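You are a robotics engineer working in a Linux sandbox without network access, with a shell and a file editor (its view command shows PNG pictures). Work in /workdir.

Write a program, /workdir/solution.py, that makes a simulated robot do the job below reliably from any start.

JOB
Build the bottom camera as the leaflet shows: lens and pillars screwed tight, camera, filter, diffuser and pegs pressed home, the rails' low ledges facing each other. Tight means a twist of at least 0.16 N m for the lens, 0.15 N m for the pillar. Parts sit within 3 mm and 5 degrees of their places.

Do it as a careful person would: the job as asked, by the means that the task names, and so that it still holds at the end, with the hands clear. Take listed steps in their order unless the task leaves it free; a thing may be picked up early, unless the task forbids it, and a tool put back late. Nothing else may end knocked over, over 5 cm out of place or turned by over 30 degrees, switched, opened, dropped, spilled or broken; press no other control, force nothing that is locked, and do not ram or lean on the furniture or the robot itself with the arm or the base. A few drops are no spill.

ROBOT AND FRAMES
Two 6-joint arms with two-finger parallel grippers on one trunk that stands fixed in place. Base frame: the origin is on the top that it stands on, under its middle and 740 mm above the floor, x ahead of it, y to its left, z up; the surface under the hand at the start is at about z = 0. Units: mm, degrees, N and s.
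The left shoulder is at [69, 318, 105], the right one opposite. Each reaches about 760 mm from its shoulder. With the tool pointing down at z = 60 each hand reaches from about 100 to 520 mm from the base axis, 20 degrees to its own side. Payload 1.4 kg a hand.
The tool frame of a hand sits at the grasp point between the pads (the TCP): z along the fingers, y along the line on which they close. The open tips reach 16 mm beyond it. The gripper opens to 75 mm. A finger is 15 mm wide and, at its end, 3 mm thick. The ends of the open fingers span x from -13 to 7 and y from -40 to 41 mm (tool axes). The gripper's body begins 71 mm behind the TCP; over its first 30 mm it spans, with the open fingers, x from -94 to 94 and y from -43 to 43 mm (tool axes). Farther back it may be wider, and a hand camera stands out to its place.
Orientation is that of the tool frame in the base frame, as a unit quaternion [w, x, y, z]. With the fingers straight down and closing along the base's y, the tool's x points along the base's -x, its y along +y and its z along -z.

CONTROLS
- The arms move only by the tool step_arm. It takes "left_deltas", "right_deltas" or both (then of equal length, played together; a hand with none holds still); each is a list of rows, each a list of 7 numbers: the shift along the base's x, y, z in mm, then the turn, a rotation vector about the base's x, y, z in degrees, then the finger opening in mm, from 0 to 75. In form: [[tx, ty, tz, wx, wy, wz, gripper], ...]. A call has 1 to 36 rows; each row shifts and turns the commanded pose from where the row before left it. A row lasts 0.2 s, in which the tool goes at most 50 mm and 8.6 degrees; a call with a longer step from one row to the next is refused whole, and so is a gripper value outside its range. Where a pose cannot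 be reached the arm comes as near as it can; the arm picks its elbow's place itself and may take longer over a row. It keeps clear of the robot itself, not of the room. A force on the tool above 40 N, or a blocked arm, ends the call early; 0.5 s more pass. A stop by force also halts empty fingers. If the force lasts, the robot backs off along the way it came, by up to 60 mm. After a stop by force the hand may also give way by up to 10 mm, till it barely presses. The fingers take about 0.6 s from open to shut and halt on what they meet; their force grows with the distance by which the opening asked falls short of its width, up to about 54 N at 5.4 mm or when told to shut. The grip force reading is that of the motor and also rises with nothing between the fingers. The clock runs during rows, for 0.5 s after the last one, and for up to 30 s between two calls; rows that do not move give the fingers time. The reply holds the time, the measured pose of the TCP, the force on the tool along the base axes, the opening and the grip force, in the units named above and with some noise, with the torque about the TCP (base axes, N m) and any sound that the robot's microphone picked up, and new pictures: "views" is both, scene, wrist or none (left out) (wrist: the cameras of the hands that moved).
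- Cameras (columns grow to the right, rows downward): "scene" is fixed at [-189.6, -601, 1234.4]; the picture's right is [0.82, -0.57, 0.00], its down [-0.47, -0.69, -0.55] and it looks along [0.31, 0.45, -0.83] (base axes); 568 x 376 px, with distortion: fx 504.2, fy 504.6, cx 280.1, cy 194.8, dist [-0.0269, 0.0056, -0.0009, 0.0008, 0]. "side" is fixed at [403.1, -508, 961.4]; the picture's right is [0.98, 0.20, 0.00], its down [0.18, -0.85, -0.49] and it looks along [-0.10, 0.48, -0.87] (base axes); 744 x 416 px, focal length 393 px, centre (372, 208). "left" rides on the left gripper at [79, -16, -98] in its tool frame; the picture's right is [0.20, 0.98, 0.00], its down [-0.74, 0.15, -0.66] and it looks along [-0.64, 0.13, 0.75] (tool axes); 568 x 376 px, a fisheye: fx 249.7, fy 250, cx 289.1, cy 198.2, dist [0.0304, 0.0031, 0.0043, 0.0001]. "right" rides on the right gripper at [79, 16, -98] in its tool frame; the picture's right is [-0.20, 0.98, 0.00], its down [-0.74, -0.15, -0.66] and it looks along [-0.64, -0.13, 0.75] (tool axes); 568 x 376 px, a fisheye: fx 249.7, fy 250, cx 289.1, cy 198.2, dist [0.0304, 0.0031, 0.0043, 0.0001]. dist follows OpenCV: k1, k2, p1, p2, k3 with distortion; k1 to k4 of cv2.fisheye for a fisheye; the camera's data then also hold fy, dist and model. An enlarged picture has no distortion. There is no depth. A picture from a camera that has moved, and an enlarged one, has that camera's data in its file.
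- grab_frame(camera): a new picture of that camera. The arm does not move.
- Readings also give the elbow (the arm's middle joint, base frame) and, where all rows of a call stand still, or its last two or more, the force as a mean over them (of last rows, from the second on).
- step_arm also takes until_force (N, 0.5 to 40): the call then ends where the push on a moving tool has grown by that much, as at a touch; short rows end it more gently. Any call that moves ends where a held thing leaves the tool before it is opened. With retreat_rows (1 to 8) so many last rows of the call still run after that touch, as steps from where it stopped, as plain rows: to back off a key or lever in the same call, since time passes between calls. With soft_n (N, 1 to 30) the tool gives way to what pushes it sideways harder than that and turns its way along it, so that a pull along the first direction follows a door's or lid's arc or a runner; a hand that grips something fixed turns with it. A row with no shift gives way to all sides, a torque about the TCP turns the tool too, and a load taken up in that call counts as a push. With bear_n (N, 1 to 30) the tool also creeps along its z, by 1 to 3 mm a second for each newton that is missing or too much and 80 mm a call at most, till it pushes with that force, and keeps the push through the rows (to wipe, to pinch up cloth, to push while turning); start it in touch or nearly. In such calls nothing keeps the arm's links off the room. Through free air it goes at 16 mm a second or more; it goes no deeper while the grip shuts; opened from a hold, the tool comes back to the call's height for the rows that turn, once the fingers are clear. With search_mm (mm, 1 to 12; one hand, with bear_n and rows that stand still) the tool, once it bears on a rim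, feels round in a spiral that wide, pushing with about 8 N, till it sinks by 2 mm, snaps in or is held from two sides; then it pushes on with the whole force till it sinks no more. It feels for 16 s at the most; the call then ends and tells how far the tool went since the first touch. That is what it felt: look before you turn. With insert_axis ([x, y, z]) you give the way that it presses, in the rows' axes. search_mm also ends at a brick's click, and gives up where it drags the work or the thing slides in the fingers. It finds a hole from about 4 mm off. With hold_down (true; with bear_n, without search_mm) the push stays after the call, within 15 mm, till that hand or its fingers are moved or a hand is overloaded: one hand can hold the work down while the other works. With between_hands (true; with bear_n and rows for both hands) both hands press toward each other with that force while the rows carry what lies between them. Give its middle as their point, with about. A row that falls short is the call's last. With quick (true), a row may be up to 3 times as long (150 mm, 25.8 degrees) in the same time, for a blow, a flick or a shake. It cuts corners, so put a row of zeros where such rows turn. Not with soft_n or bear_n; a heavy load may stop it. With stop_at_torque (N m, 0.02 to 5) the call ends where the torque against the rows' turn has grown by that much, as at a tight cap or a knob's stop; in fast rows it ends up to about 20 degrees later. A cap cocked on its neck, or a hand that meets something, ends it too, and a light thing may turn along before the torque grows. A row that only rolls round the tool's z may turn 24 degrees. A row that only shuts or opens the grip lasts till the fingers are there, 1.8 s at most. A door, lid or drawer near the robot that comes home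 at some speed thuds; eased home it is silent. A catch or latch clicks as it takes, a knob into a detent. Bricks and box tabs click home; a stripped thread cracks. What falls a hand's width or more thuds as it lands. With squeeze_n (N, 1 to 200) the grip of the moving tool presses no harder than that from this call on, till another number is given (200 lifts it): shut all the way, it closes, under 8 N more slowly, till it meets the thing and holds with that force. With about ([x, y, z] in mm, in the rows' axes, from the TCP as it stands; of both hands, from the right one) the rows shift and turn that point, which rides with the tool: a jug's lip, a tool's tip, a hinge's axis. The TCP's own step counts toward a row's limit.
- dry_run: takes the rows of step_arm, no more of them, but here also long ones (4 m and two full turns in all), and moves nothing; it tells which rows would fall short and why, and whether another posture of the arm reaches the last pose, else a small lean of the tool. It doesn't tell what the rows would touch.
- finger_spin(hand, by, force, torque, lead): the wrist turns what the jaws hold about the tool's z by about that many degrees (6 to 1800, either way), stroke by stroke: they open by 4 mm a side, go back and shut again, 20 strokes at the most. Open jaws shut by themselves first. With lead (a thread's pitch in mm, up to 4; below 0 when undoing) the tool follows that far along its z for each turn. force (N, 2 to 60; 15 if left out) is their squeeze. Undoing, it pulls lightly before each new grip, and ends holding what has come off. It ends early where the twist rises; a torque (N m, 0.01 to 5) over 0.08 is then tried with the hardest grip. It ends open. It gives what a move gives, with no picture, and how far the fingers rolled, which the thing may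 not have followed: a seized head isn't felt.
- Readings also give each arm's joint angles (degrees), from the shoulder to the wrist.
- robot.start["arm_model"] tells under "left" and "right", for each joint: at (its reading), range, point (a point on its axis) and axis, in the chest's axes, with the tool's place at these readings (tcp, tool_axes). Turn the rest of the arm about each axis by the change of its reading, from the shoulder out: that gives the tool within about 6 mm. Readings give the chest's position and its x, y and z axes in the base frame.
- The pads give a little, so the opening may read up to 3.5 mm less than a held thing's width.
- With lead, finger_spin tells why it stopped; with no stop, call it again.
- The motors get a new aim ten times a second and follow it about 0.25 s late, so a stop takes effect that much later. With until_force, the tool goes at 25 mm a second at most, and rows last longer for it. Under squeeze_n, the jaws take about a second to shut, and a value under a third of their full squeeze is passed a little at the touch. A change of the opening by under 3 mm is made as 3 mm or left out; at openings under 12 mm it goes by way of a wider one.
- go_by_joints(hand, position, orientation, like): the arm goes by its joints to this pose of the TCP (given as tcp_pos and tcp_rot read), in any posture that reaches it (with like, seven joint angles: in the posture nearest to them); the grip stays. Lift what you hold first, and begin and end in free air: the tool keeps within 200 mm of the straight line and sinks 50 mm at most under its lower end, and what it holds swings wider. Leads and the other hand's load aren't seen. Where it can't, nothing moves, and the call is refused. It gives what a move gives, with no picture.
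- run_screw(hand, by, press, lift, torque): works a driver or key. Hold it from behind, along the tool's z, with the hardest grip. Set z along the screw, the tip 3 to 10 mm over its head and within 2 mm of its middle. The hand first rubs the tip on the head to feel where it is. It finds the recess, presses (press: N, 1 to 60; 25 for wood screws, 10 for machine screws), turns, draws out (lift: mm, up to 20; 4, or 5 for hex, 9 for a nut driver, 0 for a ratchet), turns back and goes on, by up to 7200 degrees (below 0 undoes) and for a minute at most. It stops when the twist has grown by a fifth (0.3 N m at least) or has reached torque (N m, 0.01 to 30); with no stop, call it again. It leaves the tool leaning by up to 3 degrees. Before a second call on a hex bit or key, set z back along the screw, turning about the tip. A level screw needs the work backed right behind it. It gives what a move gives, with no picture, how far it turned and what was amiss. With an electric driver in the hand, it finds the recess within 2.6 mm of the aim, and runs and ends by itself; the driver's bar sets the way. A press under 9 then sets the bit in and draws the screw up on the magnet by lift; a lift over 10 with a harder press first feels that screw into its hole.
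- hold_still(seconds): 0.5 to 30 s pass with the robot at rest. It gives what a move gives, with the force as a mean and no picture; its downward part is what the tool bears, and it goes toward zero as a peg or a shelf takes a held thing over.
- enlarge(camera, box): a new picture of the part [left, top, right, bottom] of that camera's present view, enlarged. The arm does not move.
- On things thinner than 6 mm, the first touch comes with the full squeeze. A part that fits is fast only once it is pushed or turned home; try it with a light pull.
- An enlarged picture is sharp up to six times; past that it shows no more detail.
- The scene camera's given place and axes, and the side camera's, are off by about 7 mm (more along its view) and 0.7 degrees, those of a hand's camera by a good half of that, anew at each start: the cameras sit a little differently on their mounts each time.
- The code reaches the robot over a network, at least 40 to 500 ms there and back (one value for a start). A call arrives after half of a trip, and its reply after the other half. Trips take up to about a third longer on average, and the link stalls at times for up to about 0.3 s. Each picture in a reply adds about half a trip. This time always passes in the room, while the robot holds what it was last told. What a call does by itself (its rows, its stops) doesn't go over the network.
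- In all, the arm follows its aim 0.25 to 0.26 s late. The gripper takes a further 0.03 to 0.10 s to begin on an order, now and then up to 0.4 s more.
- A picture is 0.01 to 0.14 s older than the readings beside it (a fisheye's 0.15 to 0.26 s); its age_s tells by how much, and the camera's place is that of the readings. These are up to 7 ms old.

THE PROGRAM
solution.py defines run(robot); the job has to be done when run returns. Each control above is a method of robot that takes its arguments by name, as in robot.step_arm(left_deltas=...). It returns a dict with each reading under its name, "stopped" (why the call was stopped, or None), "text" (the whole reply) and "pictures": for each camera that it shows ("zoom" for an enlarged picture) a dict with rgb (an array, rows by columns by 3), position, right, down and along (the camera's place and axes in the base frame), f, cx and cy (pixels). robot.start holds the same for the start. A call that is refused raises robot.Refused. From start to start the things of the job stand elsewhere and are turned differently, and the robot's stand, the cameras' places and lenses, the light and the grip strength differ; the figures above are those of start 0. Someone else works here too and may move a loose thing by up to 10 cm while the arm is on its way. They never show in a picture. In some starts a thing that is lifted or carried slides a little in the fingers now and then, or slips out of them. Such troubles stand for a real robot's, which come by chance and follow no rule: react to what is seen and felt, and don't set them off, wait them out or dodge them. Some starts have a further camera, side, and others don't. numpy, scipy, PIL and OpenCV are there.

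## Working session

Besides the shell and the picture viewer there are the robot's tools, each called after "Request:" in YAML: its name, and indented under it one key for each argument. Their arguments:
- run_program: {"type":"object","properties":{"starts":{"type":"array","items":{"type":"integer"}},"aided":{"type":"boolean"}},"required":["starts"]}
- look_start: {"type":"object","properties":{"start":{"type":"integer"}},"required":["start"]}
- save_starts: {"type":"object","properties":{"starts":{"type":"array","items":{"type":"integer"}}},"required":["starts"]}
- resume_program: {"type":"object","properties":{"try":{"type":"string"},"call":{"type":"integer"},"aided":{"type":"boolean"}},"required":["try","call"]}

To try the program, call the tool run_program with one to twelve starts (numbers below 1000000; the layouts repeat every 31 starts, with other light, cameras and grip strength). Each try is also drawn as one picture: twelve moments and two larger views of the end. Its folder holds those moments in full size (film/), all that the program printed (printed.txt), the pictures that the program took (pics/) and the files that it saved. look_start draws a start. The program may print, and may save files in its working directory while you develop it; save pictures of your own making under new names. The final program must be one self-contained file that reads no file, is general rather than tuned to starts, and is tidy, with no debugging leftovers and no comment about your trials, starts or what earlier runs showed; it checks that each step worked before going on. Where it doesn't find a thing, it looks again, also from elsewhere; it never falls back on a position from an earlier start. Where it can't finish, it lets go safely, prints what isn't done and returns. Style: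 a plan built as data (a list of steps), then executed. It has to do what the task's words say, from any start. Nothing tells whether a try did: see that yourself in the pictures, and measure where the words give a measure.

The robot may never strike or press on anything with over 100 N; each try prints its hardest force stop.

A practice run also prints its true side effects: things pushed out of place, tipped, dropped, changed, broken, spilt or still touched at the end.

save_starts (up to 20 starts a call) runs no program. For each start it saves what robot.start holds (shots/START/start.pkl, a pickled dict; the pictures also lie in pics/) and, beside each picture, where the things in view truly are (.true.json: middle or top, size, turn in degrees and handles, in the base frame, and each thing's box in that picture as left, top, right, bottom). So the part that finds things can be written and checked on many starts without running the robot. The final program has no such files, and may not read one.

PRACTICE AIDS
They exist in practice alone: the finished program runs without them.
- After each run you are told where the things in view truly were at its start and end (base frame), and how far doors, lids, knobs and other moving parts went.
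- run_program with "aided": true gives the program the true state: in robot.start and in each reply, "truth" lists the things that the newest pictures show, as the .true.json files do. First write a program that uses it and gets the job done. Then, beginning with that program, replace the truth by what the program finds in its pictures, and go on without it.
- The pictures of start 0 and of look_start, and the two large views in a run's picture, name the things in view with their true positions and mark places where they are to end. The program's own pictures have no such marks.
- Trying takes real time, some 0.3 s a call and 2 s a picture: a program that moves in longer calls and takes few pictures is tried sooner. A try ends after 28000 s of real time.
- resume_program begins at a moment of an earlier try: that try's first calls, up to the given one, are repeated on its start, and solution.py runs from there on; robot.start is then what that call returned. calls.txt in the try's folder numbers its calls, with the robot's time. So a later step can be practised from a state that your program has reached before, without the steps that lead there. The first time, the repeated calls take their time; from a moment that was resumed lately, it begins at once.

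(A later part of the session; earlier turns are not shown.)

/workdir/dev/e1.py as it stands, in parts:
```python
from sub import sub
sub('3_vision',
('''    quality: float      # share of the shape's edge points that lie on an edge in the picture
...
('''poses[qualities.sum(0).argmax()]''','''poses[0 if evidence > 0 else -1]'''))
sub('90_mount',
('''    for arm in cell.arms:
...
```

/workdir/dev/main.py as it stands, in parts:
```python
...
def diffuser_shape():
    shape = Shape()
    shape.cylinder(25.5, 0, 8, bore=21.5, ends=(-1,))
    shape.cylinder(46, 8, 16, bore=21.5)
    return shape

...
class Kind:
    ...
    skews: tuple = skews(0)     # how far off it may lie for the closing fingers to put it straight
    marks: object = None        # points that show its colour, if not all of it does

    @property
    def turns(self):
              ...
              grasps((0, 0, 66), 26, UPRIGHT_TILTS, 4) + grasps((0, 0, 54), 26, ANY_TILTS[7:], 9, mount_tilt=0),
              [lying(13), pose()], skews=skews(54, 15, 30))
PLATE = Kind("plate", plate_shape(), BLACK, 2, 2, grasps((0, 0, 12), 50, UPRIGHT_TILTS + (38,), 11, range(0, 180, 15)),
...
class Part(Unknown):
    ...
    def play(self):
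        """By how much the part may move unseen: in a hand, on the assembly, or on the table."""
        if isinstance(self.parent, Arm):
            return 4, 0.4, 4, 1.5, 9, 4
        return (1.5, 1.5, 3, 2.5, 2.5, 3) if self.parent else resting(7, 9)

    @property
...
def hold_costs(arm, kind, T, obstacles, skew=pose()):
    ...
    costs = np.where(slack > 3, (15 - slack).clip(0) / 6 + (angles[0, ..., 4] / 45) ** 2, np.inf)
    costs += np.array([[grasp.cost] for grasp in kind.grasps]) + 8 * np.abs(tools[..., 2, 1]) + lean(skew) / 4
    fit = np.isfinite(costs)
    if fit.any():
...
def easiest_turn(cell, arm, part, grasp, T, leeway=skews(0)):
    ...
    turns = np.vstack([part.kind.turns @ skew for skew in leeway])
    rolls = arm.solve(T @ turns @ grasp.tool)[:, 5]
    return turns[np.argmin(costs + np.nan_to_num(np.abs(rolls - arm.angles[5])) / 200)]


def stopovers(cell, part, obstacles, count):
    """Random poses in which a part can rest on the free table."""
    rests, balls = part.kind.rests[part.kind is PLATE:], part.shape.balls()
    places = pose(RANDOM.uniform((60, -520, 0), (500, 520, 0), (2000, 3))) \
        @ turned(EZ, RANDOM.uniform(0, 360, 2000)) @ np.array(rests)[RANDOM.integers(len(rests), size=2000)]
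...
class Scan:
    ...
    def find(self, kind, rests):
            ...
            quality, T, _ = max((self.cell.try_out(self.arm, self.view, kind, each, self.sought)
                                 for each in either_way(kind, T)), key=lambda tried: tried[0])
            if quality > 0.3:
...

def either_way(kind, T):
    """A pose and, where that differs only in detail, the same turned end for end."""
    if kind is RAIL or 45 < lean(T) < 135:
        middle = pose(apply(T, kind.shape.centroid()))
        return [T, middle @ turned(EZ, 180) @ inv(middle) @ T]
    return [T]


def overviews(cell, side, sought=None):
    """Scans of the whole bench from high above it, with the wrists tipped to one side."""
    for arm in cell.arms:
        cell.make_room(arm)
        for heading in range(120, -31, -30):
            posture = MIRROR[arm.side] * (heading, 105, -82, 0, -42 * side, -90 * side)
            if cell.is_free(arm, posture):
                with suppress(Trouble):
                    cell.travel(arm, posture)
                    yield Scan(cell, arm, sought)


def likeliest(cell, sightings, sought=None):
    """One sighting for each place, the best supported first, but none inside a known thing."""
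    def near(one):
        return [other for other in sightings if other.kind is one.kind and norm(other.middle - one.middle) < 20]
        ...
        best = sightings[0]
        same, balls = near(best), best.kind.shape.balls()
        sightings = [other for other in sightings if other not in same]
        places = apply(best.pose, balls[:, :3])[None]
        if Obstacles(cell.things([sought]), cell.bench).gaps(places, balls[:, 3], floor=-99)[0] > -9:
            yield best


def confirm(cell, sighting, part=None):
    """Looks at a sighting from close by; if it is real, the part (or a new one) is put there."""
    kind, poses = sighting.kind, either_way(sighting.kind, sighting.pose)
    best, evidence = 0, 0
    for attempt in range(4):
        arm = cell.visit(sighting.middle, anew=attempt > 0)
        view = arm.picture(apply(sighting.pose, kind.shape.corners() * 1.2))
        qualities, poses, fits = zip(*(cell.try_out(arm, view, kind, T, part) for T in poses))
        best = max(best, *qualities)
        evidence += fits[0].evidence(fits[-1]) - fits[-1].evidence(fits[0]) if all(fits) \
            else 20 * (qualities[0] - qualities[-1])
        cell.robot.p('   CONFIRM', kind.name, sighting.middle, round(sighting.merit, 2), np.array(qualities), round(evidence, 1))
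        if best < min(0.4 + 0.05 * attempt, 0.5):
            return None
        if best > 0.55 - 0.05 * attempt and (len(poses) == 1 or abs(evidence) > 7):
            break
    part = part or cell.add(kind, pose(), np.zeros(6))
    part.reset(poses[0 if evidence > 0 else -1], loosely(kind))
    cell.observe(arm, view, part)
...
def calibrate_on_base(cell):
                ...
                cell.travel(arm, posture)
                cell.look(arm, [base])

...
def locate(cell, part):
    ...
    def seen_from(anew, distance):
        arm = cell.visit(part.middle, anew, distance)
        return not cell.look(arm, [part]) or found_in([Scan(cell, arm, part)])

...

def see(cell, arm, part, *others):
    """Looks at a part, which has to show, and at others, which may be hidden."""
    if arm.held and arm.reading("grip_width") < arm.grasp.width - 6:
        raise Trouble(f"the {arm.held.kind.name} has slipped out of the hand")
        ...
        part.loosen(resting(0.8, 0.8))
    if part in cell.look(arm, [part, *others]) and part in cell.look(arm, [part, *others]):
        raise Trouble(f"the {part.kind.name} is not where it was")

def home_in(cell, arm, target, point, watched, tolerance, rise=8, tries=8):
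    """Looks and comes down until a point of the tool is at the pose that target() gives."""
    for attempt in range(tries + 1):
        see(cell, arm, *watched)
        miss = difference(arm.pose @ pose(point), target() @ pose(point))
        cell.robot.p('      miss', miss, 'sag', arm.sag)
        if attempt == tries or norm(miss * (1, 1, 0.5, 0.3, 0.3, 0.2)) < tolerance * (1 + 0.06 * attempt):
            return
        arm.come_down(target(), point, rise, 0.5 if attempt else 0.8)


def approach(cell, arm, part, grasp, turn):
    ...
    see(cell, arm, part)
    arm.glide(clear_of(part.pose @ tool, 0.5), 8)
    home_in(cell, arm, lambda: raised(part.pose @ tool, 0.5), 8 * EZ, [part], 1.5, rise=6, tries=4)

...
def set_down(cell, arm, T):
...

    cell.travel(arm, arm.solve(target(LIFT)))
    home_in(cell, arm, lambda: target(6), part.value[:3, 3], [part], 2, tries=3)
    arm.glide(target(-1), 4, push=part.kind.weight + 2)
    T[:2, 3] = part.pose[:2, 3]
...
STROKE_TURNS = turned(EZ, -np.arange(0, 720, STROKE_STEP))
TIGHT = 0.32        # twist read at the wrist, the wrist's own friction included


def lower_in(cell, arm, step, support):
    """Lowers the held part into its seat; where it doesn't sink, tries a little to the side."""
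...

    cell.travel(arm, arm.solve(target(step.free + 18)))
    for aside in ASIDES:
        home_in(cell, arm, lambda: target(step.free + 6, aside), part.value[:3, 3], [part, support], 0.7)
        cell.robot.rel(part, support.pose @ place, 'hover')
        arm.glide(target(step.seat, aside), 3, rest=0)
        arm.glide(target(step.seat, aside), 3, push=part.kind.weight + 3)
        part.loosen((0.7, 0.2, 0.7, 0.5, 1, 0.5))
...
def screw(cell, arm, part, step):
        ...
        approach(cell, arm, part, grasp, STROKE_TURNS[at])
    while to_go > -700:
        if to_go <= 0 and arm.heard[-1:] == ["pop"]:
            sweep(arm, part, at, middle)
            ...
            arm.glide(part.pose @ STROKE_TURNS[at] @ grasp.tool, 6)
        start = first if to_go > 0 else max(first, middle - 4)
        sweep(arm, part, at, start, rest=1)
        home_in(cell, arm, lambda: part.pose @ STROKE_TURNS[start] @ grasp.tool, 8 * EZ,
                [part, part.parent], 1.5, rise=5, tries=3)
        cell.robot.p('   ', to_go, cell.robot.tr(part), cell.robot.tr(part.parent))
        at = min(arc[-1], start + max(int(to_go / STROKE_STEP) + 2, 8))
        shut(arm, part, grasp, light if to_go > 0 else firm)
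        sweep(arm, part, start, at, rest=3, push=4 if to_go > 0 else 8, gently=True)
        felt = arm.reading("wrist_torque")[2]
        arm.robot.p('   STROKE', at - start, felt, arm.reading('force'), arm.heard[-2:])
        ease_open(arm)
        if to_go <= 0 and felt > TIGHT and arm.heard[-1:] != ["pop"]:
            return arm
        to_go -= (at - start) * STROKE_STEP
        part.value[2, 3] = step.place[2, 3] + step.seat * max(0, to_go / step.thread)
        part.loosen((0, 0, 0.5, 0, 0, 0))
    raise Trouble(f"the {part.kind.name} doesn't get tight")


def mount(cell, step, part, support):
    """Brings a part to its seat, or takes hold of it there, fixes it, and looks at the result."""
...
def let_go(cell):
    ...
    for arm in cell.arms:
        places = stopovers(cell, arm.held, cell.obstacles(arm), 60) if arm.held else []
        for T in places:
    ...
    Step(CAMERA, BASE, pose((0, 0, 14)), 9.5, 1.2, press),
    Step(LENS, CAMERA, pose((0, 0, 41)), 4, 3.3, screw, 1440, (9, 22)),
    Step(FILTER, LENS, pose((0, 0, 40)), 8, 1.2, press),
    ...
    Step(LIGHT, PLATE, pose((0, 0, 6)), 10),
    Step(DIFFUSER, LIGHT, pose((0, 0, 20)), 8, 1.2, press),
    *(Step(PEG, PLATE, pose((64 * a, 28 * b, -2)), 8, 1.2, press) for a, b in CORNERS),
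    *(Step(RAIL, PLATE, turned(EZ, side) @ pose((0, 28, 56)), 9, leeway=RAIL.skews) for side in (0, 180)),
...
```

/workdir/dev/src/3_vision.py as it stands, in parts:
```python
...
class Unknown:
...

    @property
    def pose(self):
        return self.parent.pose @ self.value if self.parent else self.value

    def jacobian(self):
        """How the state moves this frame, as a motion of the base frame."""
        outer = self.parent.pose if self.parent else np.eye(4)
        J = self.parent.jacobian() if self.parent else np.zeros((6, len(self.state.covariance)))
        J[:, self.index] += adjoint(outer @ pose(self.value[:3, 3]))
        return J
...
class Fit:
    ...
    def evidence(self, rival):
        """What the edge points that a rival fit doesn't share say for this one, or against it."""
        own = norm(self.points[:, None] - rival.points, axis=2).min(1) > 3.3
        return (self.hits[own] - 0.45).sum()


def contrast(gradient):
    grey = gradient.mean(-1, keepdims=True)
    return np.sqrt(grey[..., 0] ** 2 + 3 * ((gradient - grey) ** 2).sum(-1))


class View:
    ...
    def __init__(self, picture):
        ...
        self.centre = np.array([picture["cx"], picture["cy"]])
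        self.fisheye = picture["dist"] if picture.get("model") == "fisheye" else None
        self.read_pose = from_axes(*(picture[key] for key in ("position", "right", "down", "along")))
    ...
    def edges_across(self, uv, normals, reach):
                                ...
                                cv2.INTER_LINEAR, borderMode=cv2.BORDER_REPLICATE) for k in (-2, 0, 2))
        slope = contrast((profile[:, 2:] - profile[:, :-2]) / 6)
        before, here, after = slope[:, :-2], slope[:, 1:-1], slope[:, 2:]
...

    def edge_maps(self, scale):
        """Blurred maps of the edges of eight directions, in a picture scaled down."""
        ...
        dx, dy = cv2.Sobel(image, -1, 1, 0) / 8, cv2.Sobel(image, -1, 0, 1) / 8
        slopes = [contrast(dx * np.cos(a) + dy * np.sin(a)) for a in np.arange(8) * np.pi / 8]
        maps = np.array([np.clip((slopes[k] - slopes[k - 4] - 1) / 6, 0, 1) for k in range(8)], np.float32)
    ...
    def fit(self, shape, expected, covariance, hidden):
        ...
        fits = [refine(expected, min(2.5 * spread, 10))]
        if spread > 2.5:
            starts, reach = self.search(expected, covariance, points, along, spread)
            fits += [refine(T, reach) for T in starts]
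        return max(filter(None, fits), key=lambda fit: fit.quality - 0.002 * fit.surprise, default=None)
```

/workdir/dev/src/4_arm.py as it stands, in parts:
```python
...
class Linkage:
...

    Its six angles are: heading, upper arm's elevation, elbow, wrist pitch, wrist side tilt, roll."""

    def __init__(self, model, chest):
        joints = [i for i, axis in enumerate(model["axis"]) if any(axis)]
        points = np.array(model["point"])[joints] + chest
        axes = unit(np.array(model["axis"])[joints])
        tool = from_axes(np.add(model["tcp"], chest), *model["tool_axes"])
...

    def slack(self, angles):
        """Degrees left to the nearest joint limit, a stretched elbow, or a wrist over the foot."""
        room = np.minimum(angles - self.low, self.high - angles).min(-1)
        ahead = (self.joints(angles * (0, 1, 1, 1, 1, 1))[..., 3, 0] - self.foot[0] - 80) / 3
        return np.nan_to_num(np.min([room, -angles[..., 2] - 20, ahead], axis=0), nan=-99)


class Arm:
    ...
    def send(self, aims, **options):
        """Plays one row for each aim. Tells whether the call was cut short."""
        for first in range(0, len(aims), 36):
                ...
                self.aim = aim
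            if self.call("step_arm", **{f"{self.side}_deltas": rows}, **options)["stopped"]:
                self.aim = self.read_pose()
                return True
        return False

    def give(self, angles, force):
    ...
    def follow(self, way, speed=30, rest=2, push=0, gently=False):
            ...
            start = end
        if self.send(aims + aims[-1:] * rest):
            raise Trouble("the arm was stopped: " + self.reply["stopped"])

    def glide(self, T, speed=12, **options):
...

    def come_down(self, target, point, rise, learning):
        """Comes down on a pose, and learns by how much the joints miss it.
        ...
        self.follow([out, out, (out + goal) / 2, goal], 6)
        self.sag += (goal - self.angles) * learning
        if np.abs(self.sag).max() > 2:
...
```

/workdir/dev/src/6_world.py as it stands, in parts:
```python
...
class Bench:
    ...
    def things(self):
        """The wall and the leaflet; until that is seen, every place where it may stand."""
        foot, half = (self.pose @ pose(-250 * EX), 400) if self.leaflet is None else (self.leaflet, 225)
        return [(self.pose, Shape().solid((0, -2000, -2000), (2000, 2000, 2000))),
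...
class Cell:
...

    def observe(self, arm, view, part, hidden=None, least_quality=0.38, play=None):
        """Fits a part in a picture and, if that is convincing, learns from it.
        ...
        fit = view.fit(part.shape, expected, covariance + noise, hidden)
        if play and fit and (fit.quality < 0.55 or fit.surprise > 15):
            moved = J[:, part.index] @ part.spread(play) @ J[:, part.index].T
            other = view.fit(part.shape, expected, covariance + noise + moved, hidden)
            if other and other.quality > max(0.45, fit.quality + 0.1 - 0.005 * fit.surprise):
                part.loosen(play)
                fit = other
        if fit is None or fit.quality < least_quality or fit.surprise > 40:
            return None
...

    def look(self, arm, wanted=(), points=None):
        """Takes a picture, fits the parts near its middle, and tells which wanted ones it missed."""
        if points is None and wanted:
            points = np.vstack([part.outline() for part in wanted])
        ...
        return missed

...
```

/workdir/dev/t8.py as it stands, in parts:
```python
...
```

```bash
cd /workdir/dev; cp -r src src_031; cat > ed.py <<'E'
from sub import sub
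sub('2_shape',
('''    shape.cylinder(25.5, 0, 8, bore=21.5, ends=(-1,))
    shape.cylinder(46, 8, 16, bore=21.5)
''','''    shape.cylinder(25.5, 0, 6, bore=21.5, ends=(-1,))
    shape.cylinder(46, 6, 14.5, bore=21.5, ends=(-1,))
    shape.cylinder(46, 14.5, 16, top_radius=44.5, bore=21.5, ends=(1,), crease=False)
    shape.rim((0, 0, 14.5), 46, (1, 0), (0.7, 0.7))
'''))
sub('3_vision',
('''def contrast(gradient):
    grey = gradient.mean(-1, keepdims=True)
    return np.sqrt(grey[..., 0] ** 2 + 3 * ((gradient - grey) ** 2).sum(-1))
''','''def contrast(gradient, colour_weight):
    grey = gradient.mean(-1, keepdims=True)
    return np.sqrt(grey[..., 0] ** 2 + colour_weight * ((gradient - grey) ** 2).sum(-1))
'''),
("profile[:, :-2]) / 6)","profile[:, :-2]) / 6, 4)"),
("dy * np.sin(a)) for a","dy * np.sin(a), 25) for a"),
('''        if spread > 2.5:
            starts, reach = self.search(expected, covariance, points, along, spread)
            fits += [refine(T, reach) for T in starts]
''','''        for _ in range((1 if self.fisheye else 3) if spread > 2.5 else 0):
            starts, reach = self.search(expected, covariance, points, along, spread)
            fits += [refine(T, reach) for T in starts]
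            if any(fit and fit.quality > 0.58 for fit in fits):
                break
'''),
('picture["dist"] if picture','list(picture["dist"]) if picture'),
('''        """What the edge points that a rival fit doesn't share say for this one, or against it."""
        own = norm(self.points[:, None] - rival.points, axis=2).min(1) > 3.3
        return (self.hits[own] - 0.45).sum()
''','''        """What the edge points that two fits don't share say for this one and against its rival."""
        apart = norm(self.points[:, None] - rival.points, axis=2) > 3.3
        return (self.hits[apart.all(1)] - 0.45).sum() - (rival.hits[apart.all(0)] - 0.45).sum()
'''))
sub('4_arm',
('''wrist side tilt, roll."""
''','''wrist side tilt, roll."""

    # Points of the hand, in the tool frame, that the robot keeps off the arm's own foot and upper link.
    HAND = np.array([(x, side * y, z) for side in (-1, 1) for x, y, z in (
        (-85, 48, -59), (-44, 48, -59), (-4, 48, -59), (-5, 36, 10), (-40, 30, -35), (81, 19, -119), (67, 19, -144))])
'''),
('''    def slack(self, angles):
        """Degrees left to the nearest joint limit, a stretched elbow, or a wrist over the foot."""
        room = np.minimum(angles - self.low, self.high - angles).min(-1)
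        ahead = (self.joints(angles * (0, 1, 1, 1, 1, 1))[..., 3, 0] - self.foot[0] - 80) / 3
        return np.nan_to_num(np.min([room, -angles[..., 2] - 20, ahead], axis=0), nan=-99)
''','''    def own_gap(self, angles):
        """How far the hand stays from the arm itself, and the wrist from over the foot."""
        hand, joints = apply(self.tool(angles), self.HAND), self.joints(angles)
        from_shoulder, upper = hand - joints[:, :1], unit(joints[:, 1:2] - joints[:, :1])
        along = (from_shoulder * upper).sum(-1, keepdims=True).clip(0, self.lengths[0])
        to_upper = norm(from_shoulder - along * upper, axis=-1) - 68
        to_foot = norm((np.abs(hand - self.foot) - (31, 100, 51)).clip(0), axis=-1) - 23
        ahead = ((joints[:, 3] - self.foot) * turned(EZ, angles[:, 0])[:, :3, 0]).sum(1)
        return np.minimum(np.minimum(to_upper, to_foot).min(1), (ahead - 80) / 3)

    def slack(self, angles):
        """Degrees left to the nearest joint limit or a stretched elbow, or the own gap if that is less."""
        room = np.minimum(np.minimum(angles - self.low, self.high - angles).min(-1), -angles[..., 2] - 20)
        room = np.array(np.nan_to_num(room, nan=-99))
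        possible = room > -10
        if possible.any():
            room[possible] = np.minimum(room[possible], self.own_gap(angles[possible]))
        return room
'''),
('''Plays one row for each aim. Tells whether the call was cut short."""''','''Plays one row for each aim; if the call is cut short, tells why."""'''),
('''            if self.call("step_arm", **{f"{self.side}_deltas": rows}, **options)["stopped"]:
                self.aim = self.read_pose()
                return True
        return False
''','''            reply = self.call("step_arm", **{f"{self.side}_deltas": rows}, **options)
            if reply["stopped"] or "out of reach" in reply["text"]:
                self.aim = self.read_pose()
                return reply["stopped"] or "out of reach"
        return None
'''),
('''        if self.send(aims + aims[-1:] * rest):
            raise Trouble("the arm was stopped: " + self.reply["stopped"])
''','''        if reason := self.send(aims + aims[-1:] * rest):
            raise Trouble("the arm was stopped: " + reason)
'''),
("def come_down(self, target, point, rise, learning):","def come_down(self, target, point, rise):"),
("(goal - self.angles) * learning","(goal - self.angles) * (0.5 if self.sag.any() else 0.8)"))
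sub('5_parts',
('''    @property
    def turns(self):
        return turned(EZ, np.arange(self.symmetry) * 360 / self.symmetry)
''','''    @property
    def turns(self):
        return turned(EZ, np.arange(self.symmetry) * 360 / self.symmetry)

    def either_way(self, T):
        """A pose and, where that differs only in detail, the same turned end for end."""
        middle = pose(apply(T, self.shape.centroid()))
        return [T, middle @ turned(EZ, 180) @ inv(middle) @ T][:1 + (self.symmetry == 1 or 45 < lean(T) < 135)]
'''),
('''        """By how much the part may move unseen: in a hand, on the assembly, or on the table."""
        if isinstance(self.parent, Arm):
            return 4, 0.4, 4, 1.5, 9, 4
        return (1.5, 1.5, 3, 2.5, 2.5, 3) if self.parent else resting(7, 9)
''','''        """By how much the part may move unseen, in steps: in a hand, on the assembly, or on the table."""
        if isinstance(self.parent, Arm):
            return [(4, 0.4, 4, 1.5, 9, 4), (7, 2, 7, 12, 20, 12)]
        return [(1.5, 1.5, 3, 2.5, 2.5, 3) if self.parent else resting(7, 9)]
'''))
sub('6_world',
("else (self.leaflet, 225)","else (self.leaflet, 216)"),
('least_quality=0.38, play=None):','least_quality=0.38, play=()):'),
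('''        if play and fit and (fit.quality < 0.55 or fit.surprise > 15):
            moved = J[:, part.index] @ part.spread(play) @ J[:, part.index].T
            other = view.fit(part.shape, expected, covariance + noise + moved, hidden)
            if other and other.quality > max(0.45, fit.quality + 0.1 - 0.005 * fit.surprise):
                part.loosen(play)
                fit = other
''','''        for sigma in play:
            if fit and (fit.quality < 0.55 or fit.surprise > 15):
                moved = J[:, part.index] @ part.spread(sigma) @ J[:, part.index].T
                other = view.fit(part.shape, expected, covariance + noise + moved, hidden)
                if other and other.quality > max(0.45, fit.quality + 0.1 - 0.005 * fit.surprise):
                    part.loosen(sigma)
                    fit = other
'''),
('''    def look(self, arm, wanted=(), points=None):
        """Takes a picture, fits the parts near its middle, and tells which wanted ones it missed."""
        if points is None and wanted:
            points = np.vstack([part.outline() for part in wanted])
        view = arm.picture(points)
        to_camera = inv(arm.camera_place.pose)
        others = [part for part in self.parts if part not in wanted and view.shows(apply(to_camera, part.middle))]
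        others.sort(key=lambda part: norm(apply(to_camera, part.middle)) / part.shape.bounds()[1])
        missed = [part for part in wanted if not self.observe(arm, view, part, play=part.play())]
        for part in others[:4]:
            self.observe(arm, view, part, least_quality=0.6)
        return missed
''','''    def observe_rest(self, arm, view, without):
        """Fits the few parts that show largest in a picture."""
        to_camera = inv(arm.camera_place.pose)
        rest = [part for part in self.parts
                if part not in (arm.held, *without) and view.shows(apply(to_camera, part.middle))]
        rest.sort(key=lambda part: norm(apply(to_camera, part.middle)) / part.shape.bounds()[1])
        for part in rest[:4]:
            self.observe(arm, view, part, least_quality=0.6)

    def look(self, arm, part, support=None):
        """Takes a close picture of a part, and of its seat on a support; tells whether the part was there."""
        outline = part.outline()
        view = arm.picture(np.vstack([outline, outline - 20 * EZ]) if support else outline)
        fit = self.observe(arm, view, part, play=part.play())
        if support:
            self.observe(arm, view, support, least_quality=0.45)
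        self.observe_rest(arm, view, (part, support))
        return fit is not None
'''),
('''    for attempt in range(600):''','''    for attempt in range(1500):'''),
('''            posture[1:4] = RANDOM.normal((100, -100, 45), 20)
''','''            posture[1:4] = RANDOM.normal(*(((100, -100, 45), 20), ((130, -85, 15), 7))[attempt // 6 % 2])
'''))
sub('70_route',
("+ lean(skew) / 4\n","\n    costs += lean(skew) / 4 + (lean(skew) / 15) ** 3\n"),
("tools[..., 2, 1]) \n","tools[..., 2, 1])\n"),
('''    rolls = arm.solve(T @ turns @ grasp.tool)[:, 5]
    return turns[np.argmin(costs + np.nan_to_num(np.abs(rolls - arm.angles[5])) / 200)]
''','''    tools = T @ turns @ grasp.tool
    rolling = np.nan_to_num(np.abs(arm.solve(tools)[:, 5] - arm.angles[5]))
    sights = np.linspace(T[:3, 3] + 12 * EZ, (tools @ arm.camera_place.value)[:, :3, 3], 14, axis=1)[:, 1:-1]
    return turns[np.argmin(costs + rolling / 200 + 1.5 * (obstacles.gaps(sights, np.zeros(12)) < 2))]
'''))
sub('75_find',
("in either_way(kind, T)), key","in kind.either_way(T)), key"),
('''def either_way(kind, T):
    """A pose and, where that differs only in detail, the same turned end for end."""
    if kind is RAIL or 45 < lean(T) < 135:
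        middle = pose(apply(T, kind.shape.centroid()))
        return [T, middle @ turned(EZ, 180) @ inv(middle) @ T]
    return [T]


''',''),
('''        cell.make_room(arm)
        for heading in range(120, -31, -30):
            posture = MIRROR[arm.side] * (heading, 105, -82, 0, -42 * side, -90 * side)
            if cell.is_free(arm, posture):
                with suppress(Trouble):
''','''        for heading in range(120, -31, -30):
            posture = MIRROR[arm.side] * (heading, 105, -82, 0, -42 * side, -90 * side)
            if cell.is_free(arm, posture):
                with suppress(Trouble):
                    cell.make_room(arm)
'''),
('''def likeliest(cell, sightings, sought=None):
    """One sighting for each place, the best supported first, but none inside a known thing."""
''','''def depth_in_others(cell, kind, T, sought):
    """How deep a thing at T would lie within the known things."""
    balls = kind.shape.balls()
    return -Obstacles(cell.things([sought]), cell.bench).gaps(apply(T, balls[:, :3])[None], balls[:, 3], floor=-99)[0]


def likeliest(cell, sightings, sought=None):
    """One sighting for each place, the best supported first, but none inside a known thing."""
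'''),
('''        same, balls = near(best), best.kind.shape.balls()
        sightings = [other for other in sightings if other not in same]
        places = apply(best.pose, balls[:, :3])[None]
        if Obstacles(cell.things([sought]), cell.bench).gaps(places, balls[:, 3], floor=-99)[0] > -9:
            yield best
''','''        same = near(best)
        sightings = [other for other in sightings if other not in same]
        if depth_in_others(cell, best.kind, best.pose, sought) < 16:
            yield best
'''),
('''    kind, poses = sighting.kind, either_way(sighting.kind, sighting.pose)
    best, evidence = 0, 0
''','''    kind, ways = sighting.kind, sighting.kind.either_way(sighting.pose)
    best, evidence, flip = 0, 0, inv(ways[0]) @ ways[-1]
'''),
('''        qualities, poses, fits = zip(*(cell.try_out(arm, view, kind, T, part) for T in poses))
        best = max(best, *qualities)
        evidence += fits[0].evidence(fits[-1]) - fits[-1].evidence(fits[0]) if all(fits) \\
            else 20 * (qualities[0] - qualities[-1])
''','''        cell.observe_rest(arm, view, [part])
        qualities, poses, fits = zip(*(cell.try_out(arm, view, kind, T, part) for T in ways))
        way = int(np.argmax(qualities))
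        if qualities[way] > max(0.45, best - 0.1):
            ways = kind.either_way(poses[way])[::-1 if way else 1]
            rival = view.fit(kind.shape, fits[way].pose @ flip, np.eye(6), lambda points: cell.hidden(arm, points, part))
            evidence += fits[way].evidence(rival or fits[way]) * (-1 if way else 1)
        best = max(best, *qualities)
'''),
('''        if best < min(0.4 + 0.05 * attempt, 0.5):
            return None
        if best > 0.55 - 0.05 * attempt and (len(poses) == 1 or abs(evidence) > 7):
            break
''','''        if best < 0.35 + 0.07 * attempt or depth_in_others(cell, kind, ways[0], part) > 12 - 0.5 * attempt:
            return None
        if best > 0.6 - 0.02 * attempt and (len(ways) == 1 or abs(evidence) > 9):
            break
'''),
("part.reset(poses[0 if evidence > 0 else -1], loosely(kind))","part.reset(ways[0 if evidence > 0 else -1], loosely(kind))"),
("cell.look(arm, [base])","cell.look(arm, base)"),
("return not cell.look(arm, [part]) or found_in","return cell.look(arm, part) or found_in"))
sub('8_hand',
('''def see(cell, arm, part, *others):
    """Looks at a part, which has to show, and at others, which may be hidden."""
''','''def see(cell, arm, part, support=None):
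    """Looks at a part, which has to show, and at its seat on a support, which may be hidden."""
'''),
("    if part in cell.look(arm, [part, *others]) and part in cell.look(arm, [part, *others]):\n","    if not (cell.look(arm, part, support) or cell.look(arm, part, support)):\n"),
('''    """Looks and comes down until a point of the tool is at the pose that target() gives."""
    for attempt in range(tries + 1):
        see(cell, arm, *watched)
        miss = difference(arm.pose @ pose(point), target() @ pose(point))
        cell.robot.p('      miss', miss, 'sag', arm.sag)
        if attempt == tries or norm(miss * (1, 1, 0.5, 0.3, 0.3, 0.2)) < tolerance * (1 + 0.06 * attempt):
            return
        arm.come_down(target(), point, rise, 0.5 if attempt else 0.8)
''','''    """Comes down and looks until a point of the tool is at the pose that target() gives."""
    for attempt in range(tries + 1):
        miss = norm(difference(arm.pose @ pose(point), target() @ pose(point)) * (1, 1, 0.5, 0.3, 0.3, 0.2))
        cell.robot.p('      miss', difference(arm.pose @ pose(point), target() @ pose(point)), 'sag', arm.sag)
        if miss < tolerance * (1 + 0.08 * attempt):
            return
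        if attempt < tries:
            arm.come_down(target(), point, rise)
            see(cell, arm, *watched)
    if miss > tolerance + 4:
        raise Trouble("the hand doesn't get to where it is sent")
'''),
('''    arm.glide(clear_of(part.pose @ tool, 0.5), 8)
''','''    home_in(cell, arm, lambda: clear_of(part.pose @ tool, 0.7), 8 * EZ, [part], 3, rise=4, tries=3)
'''),
('''    cell.travel(arm, arm.solve(target(LIFT)))
''','''    cell.travel(arm, arm.solve(target(LIFT)))
    see(cell, arm, part)
'''))
sub('90_mount',
("TIGHT = 0.32        # twist read at the wrist, the wrist's own friction included",
 "LOOSE, TIGHT = 0.13, 0.29   # twists read at the wrist, whose own friction adds about 0.08 N m"),
('''    cell.travel(arm, arm.solve(target(step.free + 18)))
    for aside in ASIDES:
        home_in(cell, arm, lambda: target(step.free + 6, aside), part.value[:3, 3], [part, support], 0.7)
''','''    cell.travel(arm, arm.solve(target(step.free + 18)))
    see_assembly(cell, arm, support)
    see(cell, arm, part, support)
    for aside in ASIDES:
        home_in(cell, arm, lambda: target(step.free + 6, aside), part.value[:3, 3], [part, support], 0.8)
'''),
('''def lower_in(''','''def see_assembly(cell, arm, part):
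    """Looks at a mounted part, or else at what is under it; seeks the base if none of them shows."""
    while not cell.look(arm, part):
        if not part.parent:
            locate(cell, part)
            raise Trouble("the base was not where it had been")
        part = part.parent


def lower_in('''),
('''    arm.set_grip(opening)
    home_in''','''    arm.set_grip(opening)
    see(cell, arm, part)
    home_in'''),
('''    while to_go > -700:
        if to_go <= 0 and arm.heard''','''    felt = 0
    while to_go > -700:
        testing = to_go <= 0 or felt > TIGHT
        if testing and arm.heard'''),
('''        start = first if to_go > 0 else max(first, middle - 4)
        sweep(arm, part, at, start, rest=1)
''','''        start = max(first, middle - 4) if testing else first
        sweep(arm, part, at, start, rest=1)
        see(cell, arm, part, part.parent)
'''),
('''        at = min(arc[-1], start + max(int(to_go / STROKE_STEP) + 2, 8))
        shut(arm, part, grasp, light if to_go > 0 else firm)
        sweep(arm, part, start, at, rest=3, push=4 if to_go > 0 else 8, gently=True)
''','''        at = min(arc[-1], start + (8 if testing else max(int(to_go / STROKE_STEP) + 2, 8)))
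        shut(arm, part, grasp, firm if testing else light)
        sweep(arm, part, start, at, rest=3, push=8 if testing else 4, gently=True)
'''),
('''        if to_go <= 0 and felt > TIGHT and arm.heard[-1:] != ["pop"]:
            return arm
        to_go -= (at - start) * STROKE_STEP
''','''        to_go -= (at - start) * STROKE_STEP
        if (testing or to_go <= 0) and felt > TIGHT and arm.heard[-1:] != ["pop"]:
            part.value[2, 3] = step.place[2, 3]
            return arm
        if testing and felt > LOOSE:
            firm = min(1.2 * firm, 55)
'''),
("screw, 1440, (9, 22))","screw, 1440, (9, 25))"),
("Step(DIFFUSER, LIGHT, pose((0, 0, 20)), 8, 1.2, press)","Step(DIFFUSER, LIGHT, pose((0, 0, 22)), 6, 1.2, press)"),
("pose((64 * a, 28 * b, -2)), 8, 1.2, press)","pose((64 * a, 28 * b, -2)), 8, 4.5, press)"),
)
E
python ed.py && python build.py && cat > t10.py <<'E'
from t8 import *
E=[]
for d,Ex,C,cam,T in pickle.load(open('cases.pkl','rb')):
    v=View(d); h=lambda p:np.zeros(len(p),bool); w=PILLAR.either_way(T); flip=inv(w[0])@w[1]
    f=[v.fit(PILLAR.shape,inv(cam)@P,C,h) for P in w]; k=int(f[1].quality>f[0].quality)
    r=v.fit(PILLAR.shape,f[k].pose@flip,np.eye(6),h); E.append((round(f[k].evidence(r)*(1-2*k)),round(f[k].quality,2)))
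print(sorted((int(a),float(b)) for a,b in E))
E
python t10.py & python t7.py 11 | tail -6 | cut -c1-200; wait
```

```text
[[-34.0, 120.0, -70.0, 3.0, -37.0, -114.0], [91.0, 124.0, -77.0, 4.0, -35.0, -47.0], [106.0, 111.0, -100.0, 26.0, 1.0, -5.0], [100.0, 110.0, -100.0, 30.0, 0.0, 0.0]] 4.205756836000001
[[-8.0, 125.0, -81.0, 16.0, -9.0, -17.0], [110.0, 131.0, -87.0, 17.0, -6.0, 14.0], [100.0, 110.0, -100.0, 30.0, 0.0, 0.0]] 2.290142210000001
[[-8.0, 125.0, -76.0, 6.0, -37.0, -45.0], [66.0, 130.0, -89.0, 19.0, -37.0, -44.0], [115.0, 128.0, -98.0, -0.0, -16.0, 9.0], [100.0, 110.0, -100.0, 30.0, 0.0, 0.0]] 1.765320312
[[-31.0, 126.0, -82.0, 37.0, -48.0, -110.0], [91.0, 128.0, -85.0, 1.0, -35.0, -50.0], [100.0, 110.0, -100.0, 30.0, 0.0, 0.0]] 6.001111901
[[-3.0, 123.0, -71.0, 17.0, -30.0, 1.0], [76.0, 125.0, -77.0, 13.0, -0.0, -4.0], [95.0, 123.0, -101.0, 27.0, -9.0, 8.0], [100.0, 110.0, -100.0, 30.0, 0.0, 0.0]] 7.810822349999999
[[-13.0, 129.0, -86.0, 18.0, -68.0, -89.0], [98.0, 126.0, -85.0, 21.0, -38.0, 10.0], [100.0, 110.0, -100.0, 30.0, 0.0, 0.0]] 2.153497699999999
[(-10, 0.7900000214576721), (-9, 0.7900000214576721), (-2, 0.7300000190734863), (-1, 0.7200000286102295), (0, 0.6399999856948853), (0, 0.6800000071525574), (0, 0.7200000286102295), (1, 0.7699999809265137), (2, 0.7200000286102295), (2, 0.7900000214576721), (3, 0.6700000166893005), (3, 0.6800000071525574), (3, 0.7300000190734863), (3, 0.7599999904632568), (4, 0.6600000262260437), (4, 0.6700000166893005), (4, 0.75), (5, 0.6399999856948853), (5, 0.6700000166893005), (5, 0.7900000214576721), (6, 0.6200000047683716), (6, 0.7200000286102295), (6, 0.7300000190734863), (7, 0.5899999737739563), (7, 0.6200000047683716), (7, 0.6299999952316284), (7, 0.7400000095367432), (7, 0.7599999904632568), (7, 0.8299999833106995),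 (8, 0.6499999761581421), (8, 0.7300000190734863), (8, 0.7599999904632568), (9, 0.6000000238418579), (9, 0.6800000071525574), (9, 0.6800000071525574), (9, 0.7200000286102295), (9, 0.7400000095367432), (9, 0.7799999713897705), (9, 0.800000011920929), (10, 0.6200000047683716), (10, 0.75), (10, 0.7699999809265137), (11, 0.5799999833106995), (12, 0.75), (12, 0.8299999833106995)]
```

```bash
cd /workdir/dev; cat > t10.py <<'E'
from t8 import *
E=[];ims=[]
for d,Ex,C,cam,T in pickle.load(open('cases.pkl','rb')):
    v=View(d); h=lambda p:np.zeros(len(p),bool); w=PILLAR.either_way(T); flip=inv(w[0])@w[1]
    f=v.fit(PILLAR.shape,inv(cam)@T,C,h)
    def rib(T):
        eye=inv(T)[:3,3]*(1,1,0); P=13*unit(eye)+np.outer(np.linspace(59,75,9),EZ)
        return v.edges_across(*v.project_edges(T,P,EZ),int(6*v.focal[0]/norm(T[:3,3])))[1][:,2].mean()
    E.append((rib(f.pose),rib(f.pose@flip)))
    im=np.ascontiguousarray(v.rgb[:,:,::-1]); c=v.pixels(apply(f.pose,EZ*82)); k=4; M=np.float32([[k,0,160-k*c[0]],[0,k,160-k*c[1]]]); im=cv2.warpAffine(im,M,(320,320),flags=cv2.INTER_CUBIC)
    for u,q in zip(v.pixels(f.points)*k+M[:,2],f.hits): cv2.circle(im,tuple((u*16).astype(int)),24,(0,int(255*q),255-int(255*q)),-1,cv2.LINE_AA,4)
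    ims.append(im)
E=np.array(E); print(E.round(1).tolist()); print(np.sort(np.log((E[:,0]+1)/(E[:,1]+1))).round(1))
ims=ims[1::4][:10]; cv2.imwrite('/workdir/pics/m.png',np.vstack([np.hstack(ims[i:i+5]) for i in (0,5)]))
E
python t10.py
```

```text
[[9.800000190734863, 0.0], [8.399999618530273, 3.0], [8.699999809265137, 1.0], [7.400000095367432, 0.10000000149011612], [5.599999904632568, 1.399999976158142], [14.399999618530273, 0.30000001192092896], [11.600000381469727, 2.799999952316284], [8.699999809265137, 0.8999999761581421], [13.600000381469727, 0.20000000298023224], [10.699999809265137, 2.0], [2.9000000953674316, 0.0], [6.099999904632568, 1.5], [5.599999904632568, 0.10000000149011612], [4.199999809265137, 1.7999999523162842], [8.399999618530273, 0.30000001192092896], [10.100000381469727, 2.299999952316284], [5.800000190734863, 0.0], [9.199999809265137, 2.700000047683716], [18.0, 0.8999999761581421], [10.399999618530273, 3.4000000953674316], [7.900000095367432, 2.0999999046325684], [6.5, 2.299999952316284], [13.899999618530273, 0.6000000238418579], [5.800000190734863, 2.200000047683716], [4.5, 2.0999999046325684], [7.900000095367432, 0.0], [7.300000190734863, 3.0999999046325684], [4.0, 2.200000047683716], [9.300000190734863, 0.20000000298023224], [6.599999904632568, 0.0], [15.300000190734863, 0.699999988079071], [5.199999809265137, 0.0], [11.199999809265137, 1.2999999523162842], [10.300000190734863, 0.0], [7.300000190734863, 1.899999976158142], [9.800000190734863, 0.0], [7.199999809265137, 0.20000000298023224], [10.399999618530273, 0.699999988079071], [2.0, 3.299999952316284], [6.800000190734863, 2.299999952316284], [11.899999618530273, 2.4000000953674316], [15.199999809265137, 2.9000000953674316], [4.800000190734863, 0.0], [3.0, 0.0], [10.899999618530273, 1.7000000476837158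]]
[-0.4  0.4  0.6  0.6  0.7  0.7  0.8  0.9  0.9  1.   1.   1.   1.   1.1  1.1  1.2  1.2  1.3  1.4  1.4  1.4  1.4  1.5  1.6  1.6  1.7  1.8  1.8  1.8  1.9  1.9  2.   2.   2.   2.   2.2  2.2  2.2  2.3
  2.3  2.4  2.4  2.4  2.5  2.5]
```

View /workdir/pics/m.png

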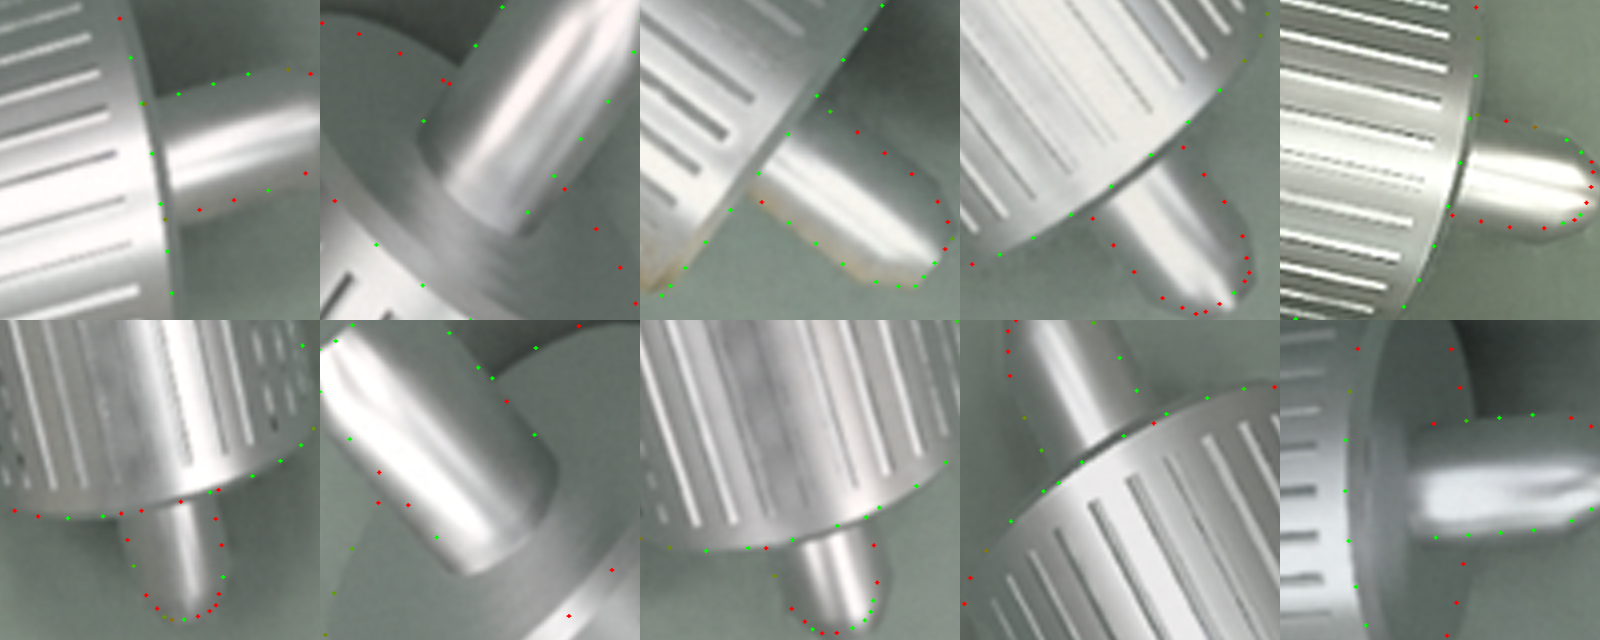

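```bash
cd /workdir/dev; cat > ed.py <<'E'
from sub import sub
sub('3_vision',
('''    def edge_maps(self''','''    def stripes(self, T, radius, z0, z1):
        """How clearly a cylinder at T shows lines along it, between two heights."""
        points = radius * unit(inv(T)[:3, 3] * (1, 1, 0)) + np.outer(np.linspace(z0, z1, 9), EZ)
        reach = int(radius / 2 * self.focal[0] / norm(T[:3, 3])) + 1
        return np.log1p(self.edges_across(*self.project_edges(T, points, EZ), reach)[1][:, 2].mean())

    def edge_maps(self'''))
sub('5_parts',
('''if not all of it does
''','''if not all of it does
    knurl: tuple = ()           # radius and heights of a knurled stretch that tells its ends apart
'''),
("skews=skews(54, 15, 30))","skews=skews(54, 15, 30), knurl=(13, 59, 75))"))
sub('75_find',
('''def confirm(''','''def end_evidence(view, kind, fit, flip, hidden):
    """How much a picture speaks for a fit and against the same turned end for end."""
    evidence = fit.evidence(view.fit(kind.shape, fit.pose @ flip, np.eye(6), hidden) or fit)
    if kind.knurl:
        evidence += 8 * (view.stripes(fit.pose, *kind.knurl) - view.stripes(fit.pose @ flip, *kind.knurl))
    return evidence


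def confirm('''),
('''            rival = view.fit(kind.shape, fits[way].pose @ flip, np.eye(6), lambda points: cell.hidden(arm, points, part))
            evidence += fits[way].evidence(rival or fits[way]) * (-1 if way else 1)
''','''            evidence += (-1) ** way * end_evidence(view, kind, fits[way], flip,
                                                   lambda points: cell.hidden(arm, points, part))
'''))
sub('70_route',
('''def stopovers(cell, part, obstacles, count):
    """Random poses in which a part can rest on the free table."""
    rests, balls = part.kind.rests[part.kind is PLATE:], part.shape.balls()
''','''def stopovers(cell, part, obstacles, count, also=()):
    """Random poses in which a part can rest on the free table."""
    rests, balls = [*part.kind.rests[part.kind is PLATE:], *also], part.shape.balls()
'''))
sub('90_mount',("cell.obstacles(arm), 60) if","cell.obstacles(arm), 60, also=[pose()]) if"))
E
python ed.py && python build.py && (timeout 500 python t2.py 0 1 2 3 4 5 6 7 & timeout 500 python t2.py 8 9 10 11 12 13 14 15; wait)
```

```text
8 18 cam1:5 len3:14a255 fil1:2 pil2:8a240 pil3:13a255 pil3:15a247 pil2:15a240 pla1:1 rin1:3 dif1:2 peg1:6 peg1:5 peg1:2 rai1:7 rai1:6
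0 22 cam1:0 len3:14a255 fil1:2 pil2:9a232 pil2:8a240 pil2:11a247 pil2:8a240 pla1:2 rin1:6 dif1:3 peg1:2 peg1:2 peg1:2 rai1:6 rai2:14
9 30 cam1:0 len3:14a277 fil1:3 pil2:12a22 pil2:8a255 pil2:9a247 pil3:16a247 pla1:1 rin1:4 dif1:2 peg1:5 peg1:3 peg1:4 rai2:12 rai2:14
1 31 cam1:0 len3:18a262 fil1:3 pil2:9a247 pil2:8a172 pil2:9a112 pil2:9a247 pla1:1 rin1:5 dif1:3 peg1:2 peg1:2 peg1:3 rai1:8 rai1:7
10 32 cam1:0 len2:13a255 fil2:9 pil2:12a240 pil2:9a247 pil2:10a247 pil2:10a240 pla1:1 rin1:3 dif2:10 peg1:4 peg1:3 peg1:3 rai1:12 rai1:15
2 31 cam1:0 len3:17a255 fil1:3 pil2:9a240 pil2:9a247 pil2:9a247 pil3:14a240 pla1:1 rin1:7 dif2:7 peg1:2 peg1:2 peg1:3 rai1:13 rai1:15
3 33 cam1:1 len3:14a262 fil1:3 pil2:8a247 pil2:9a255 pil2:8a247 pil2:15a247 pla1:2 rin1:5 dif1:3 peg1:2 peg1:3 peg1:3 rai1:6 rai1:12
11 51 cam1:0 len3:20a240 fil1:2 pil3:13a240 pil2:8a240 pil3:15a232 pil3:19a202 pla1:1 rin2:12 dif2:12 peg1:2 peg1:2 peg1:2 rai1:5 rai1:6
4 32 cam1:0 len3:16a255 pil2:12a247 pil3:13a240 pil2:8a240 pil3:13a255 pla1:1 rin1:3 dif1:2 peg1:3 peg1:2 peg1:2 peg1:2 rai1:12 rai1:13
12 22 cam1:0 len2:10a247 fil1:3 pil2:10a195 pil2:13a150 pil2:8a240 pil2:11a240 pla1:1 rin1:3 dif1:2 peg1:3 peg1:3 peg1:3 rai1:9 rai1:12
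13 32 cam1:5 len3:18a255 fil1:2 pil3:13a240 pil2:9a255 pil3:13a255 pil2:14a240 pla1:1 rin1:6 dif1:2 peg1:6 peg1:4 peg1:3 rai1:12 rai2:17
5 39 cam1:0 len3:15a240 fil1:2 pil2:9a240 pil3:14a232 pil2:12a240 pil3:18a240 pla1:1 rin1:4 dif1:2 peg1:2 peg1:3 peg1:4 rai1:9 rai1:7
14 33 cam1:1 len3:15a240 fil1:3 pil2:10a240 pil2:8a240 pil2:10a240 pil3:14a165 pla1:2 rin1:5 dif1:2 peg1:5 peg1:5 peg1:2 rai1:7 rai2:15
6 36 cam1:4 len2:10a255 fil1:2 pil2:9a240 pil2:9a240 pil3:14a240 pil2:9a247 pla1:1 rin1:3 dif2:10 peg1:3 peg1:3 peg1:2 rai2:17 rai2:22
7 28 cam1:2 len3:14a240 fil1:2 pil2:9a240 pil2:8a240 pil2:10a240 pil2:11a210 pla1:1 rin1:6 dif1:3 peg1:3 peg1:2 peg1:2 rai1:6 rai1:6
15 50 cam1:0 len2:11a247 fil1:2 pil2:10a240 pil2:9a240 pil3:15a247 pil2:25a240 pla2:6 rin2:8 dif2:7 peg1:2 peg1:2 peg1:2 rai1:6 rai2:15
```

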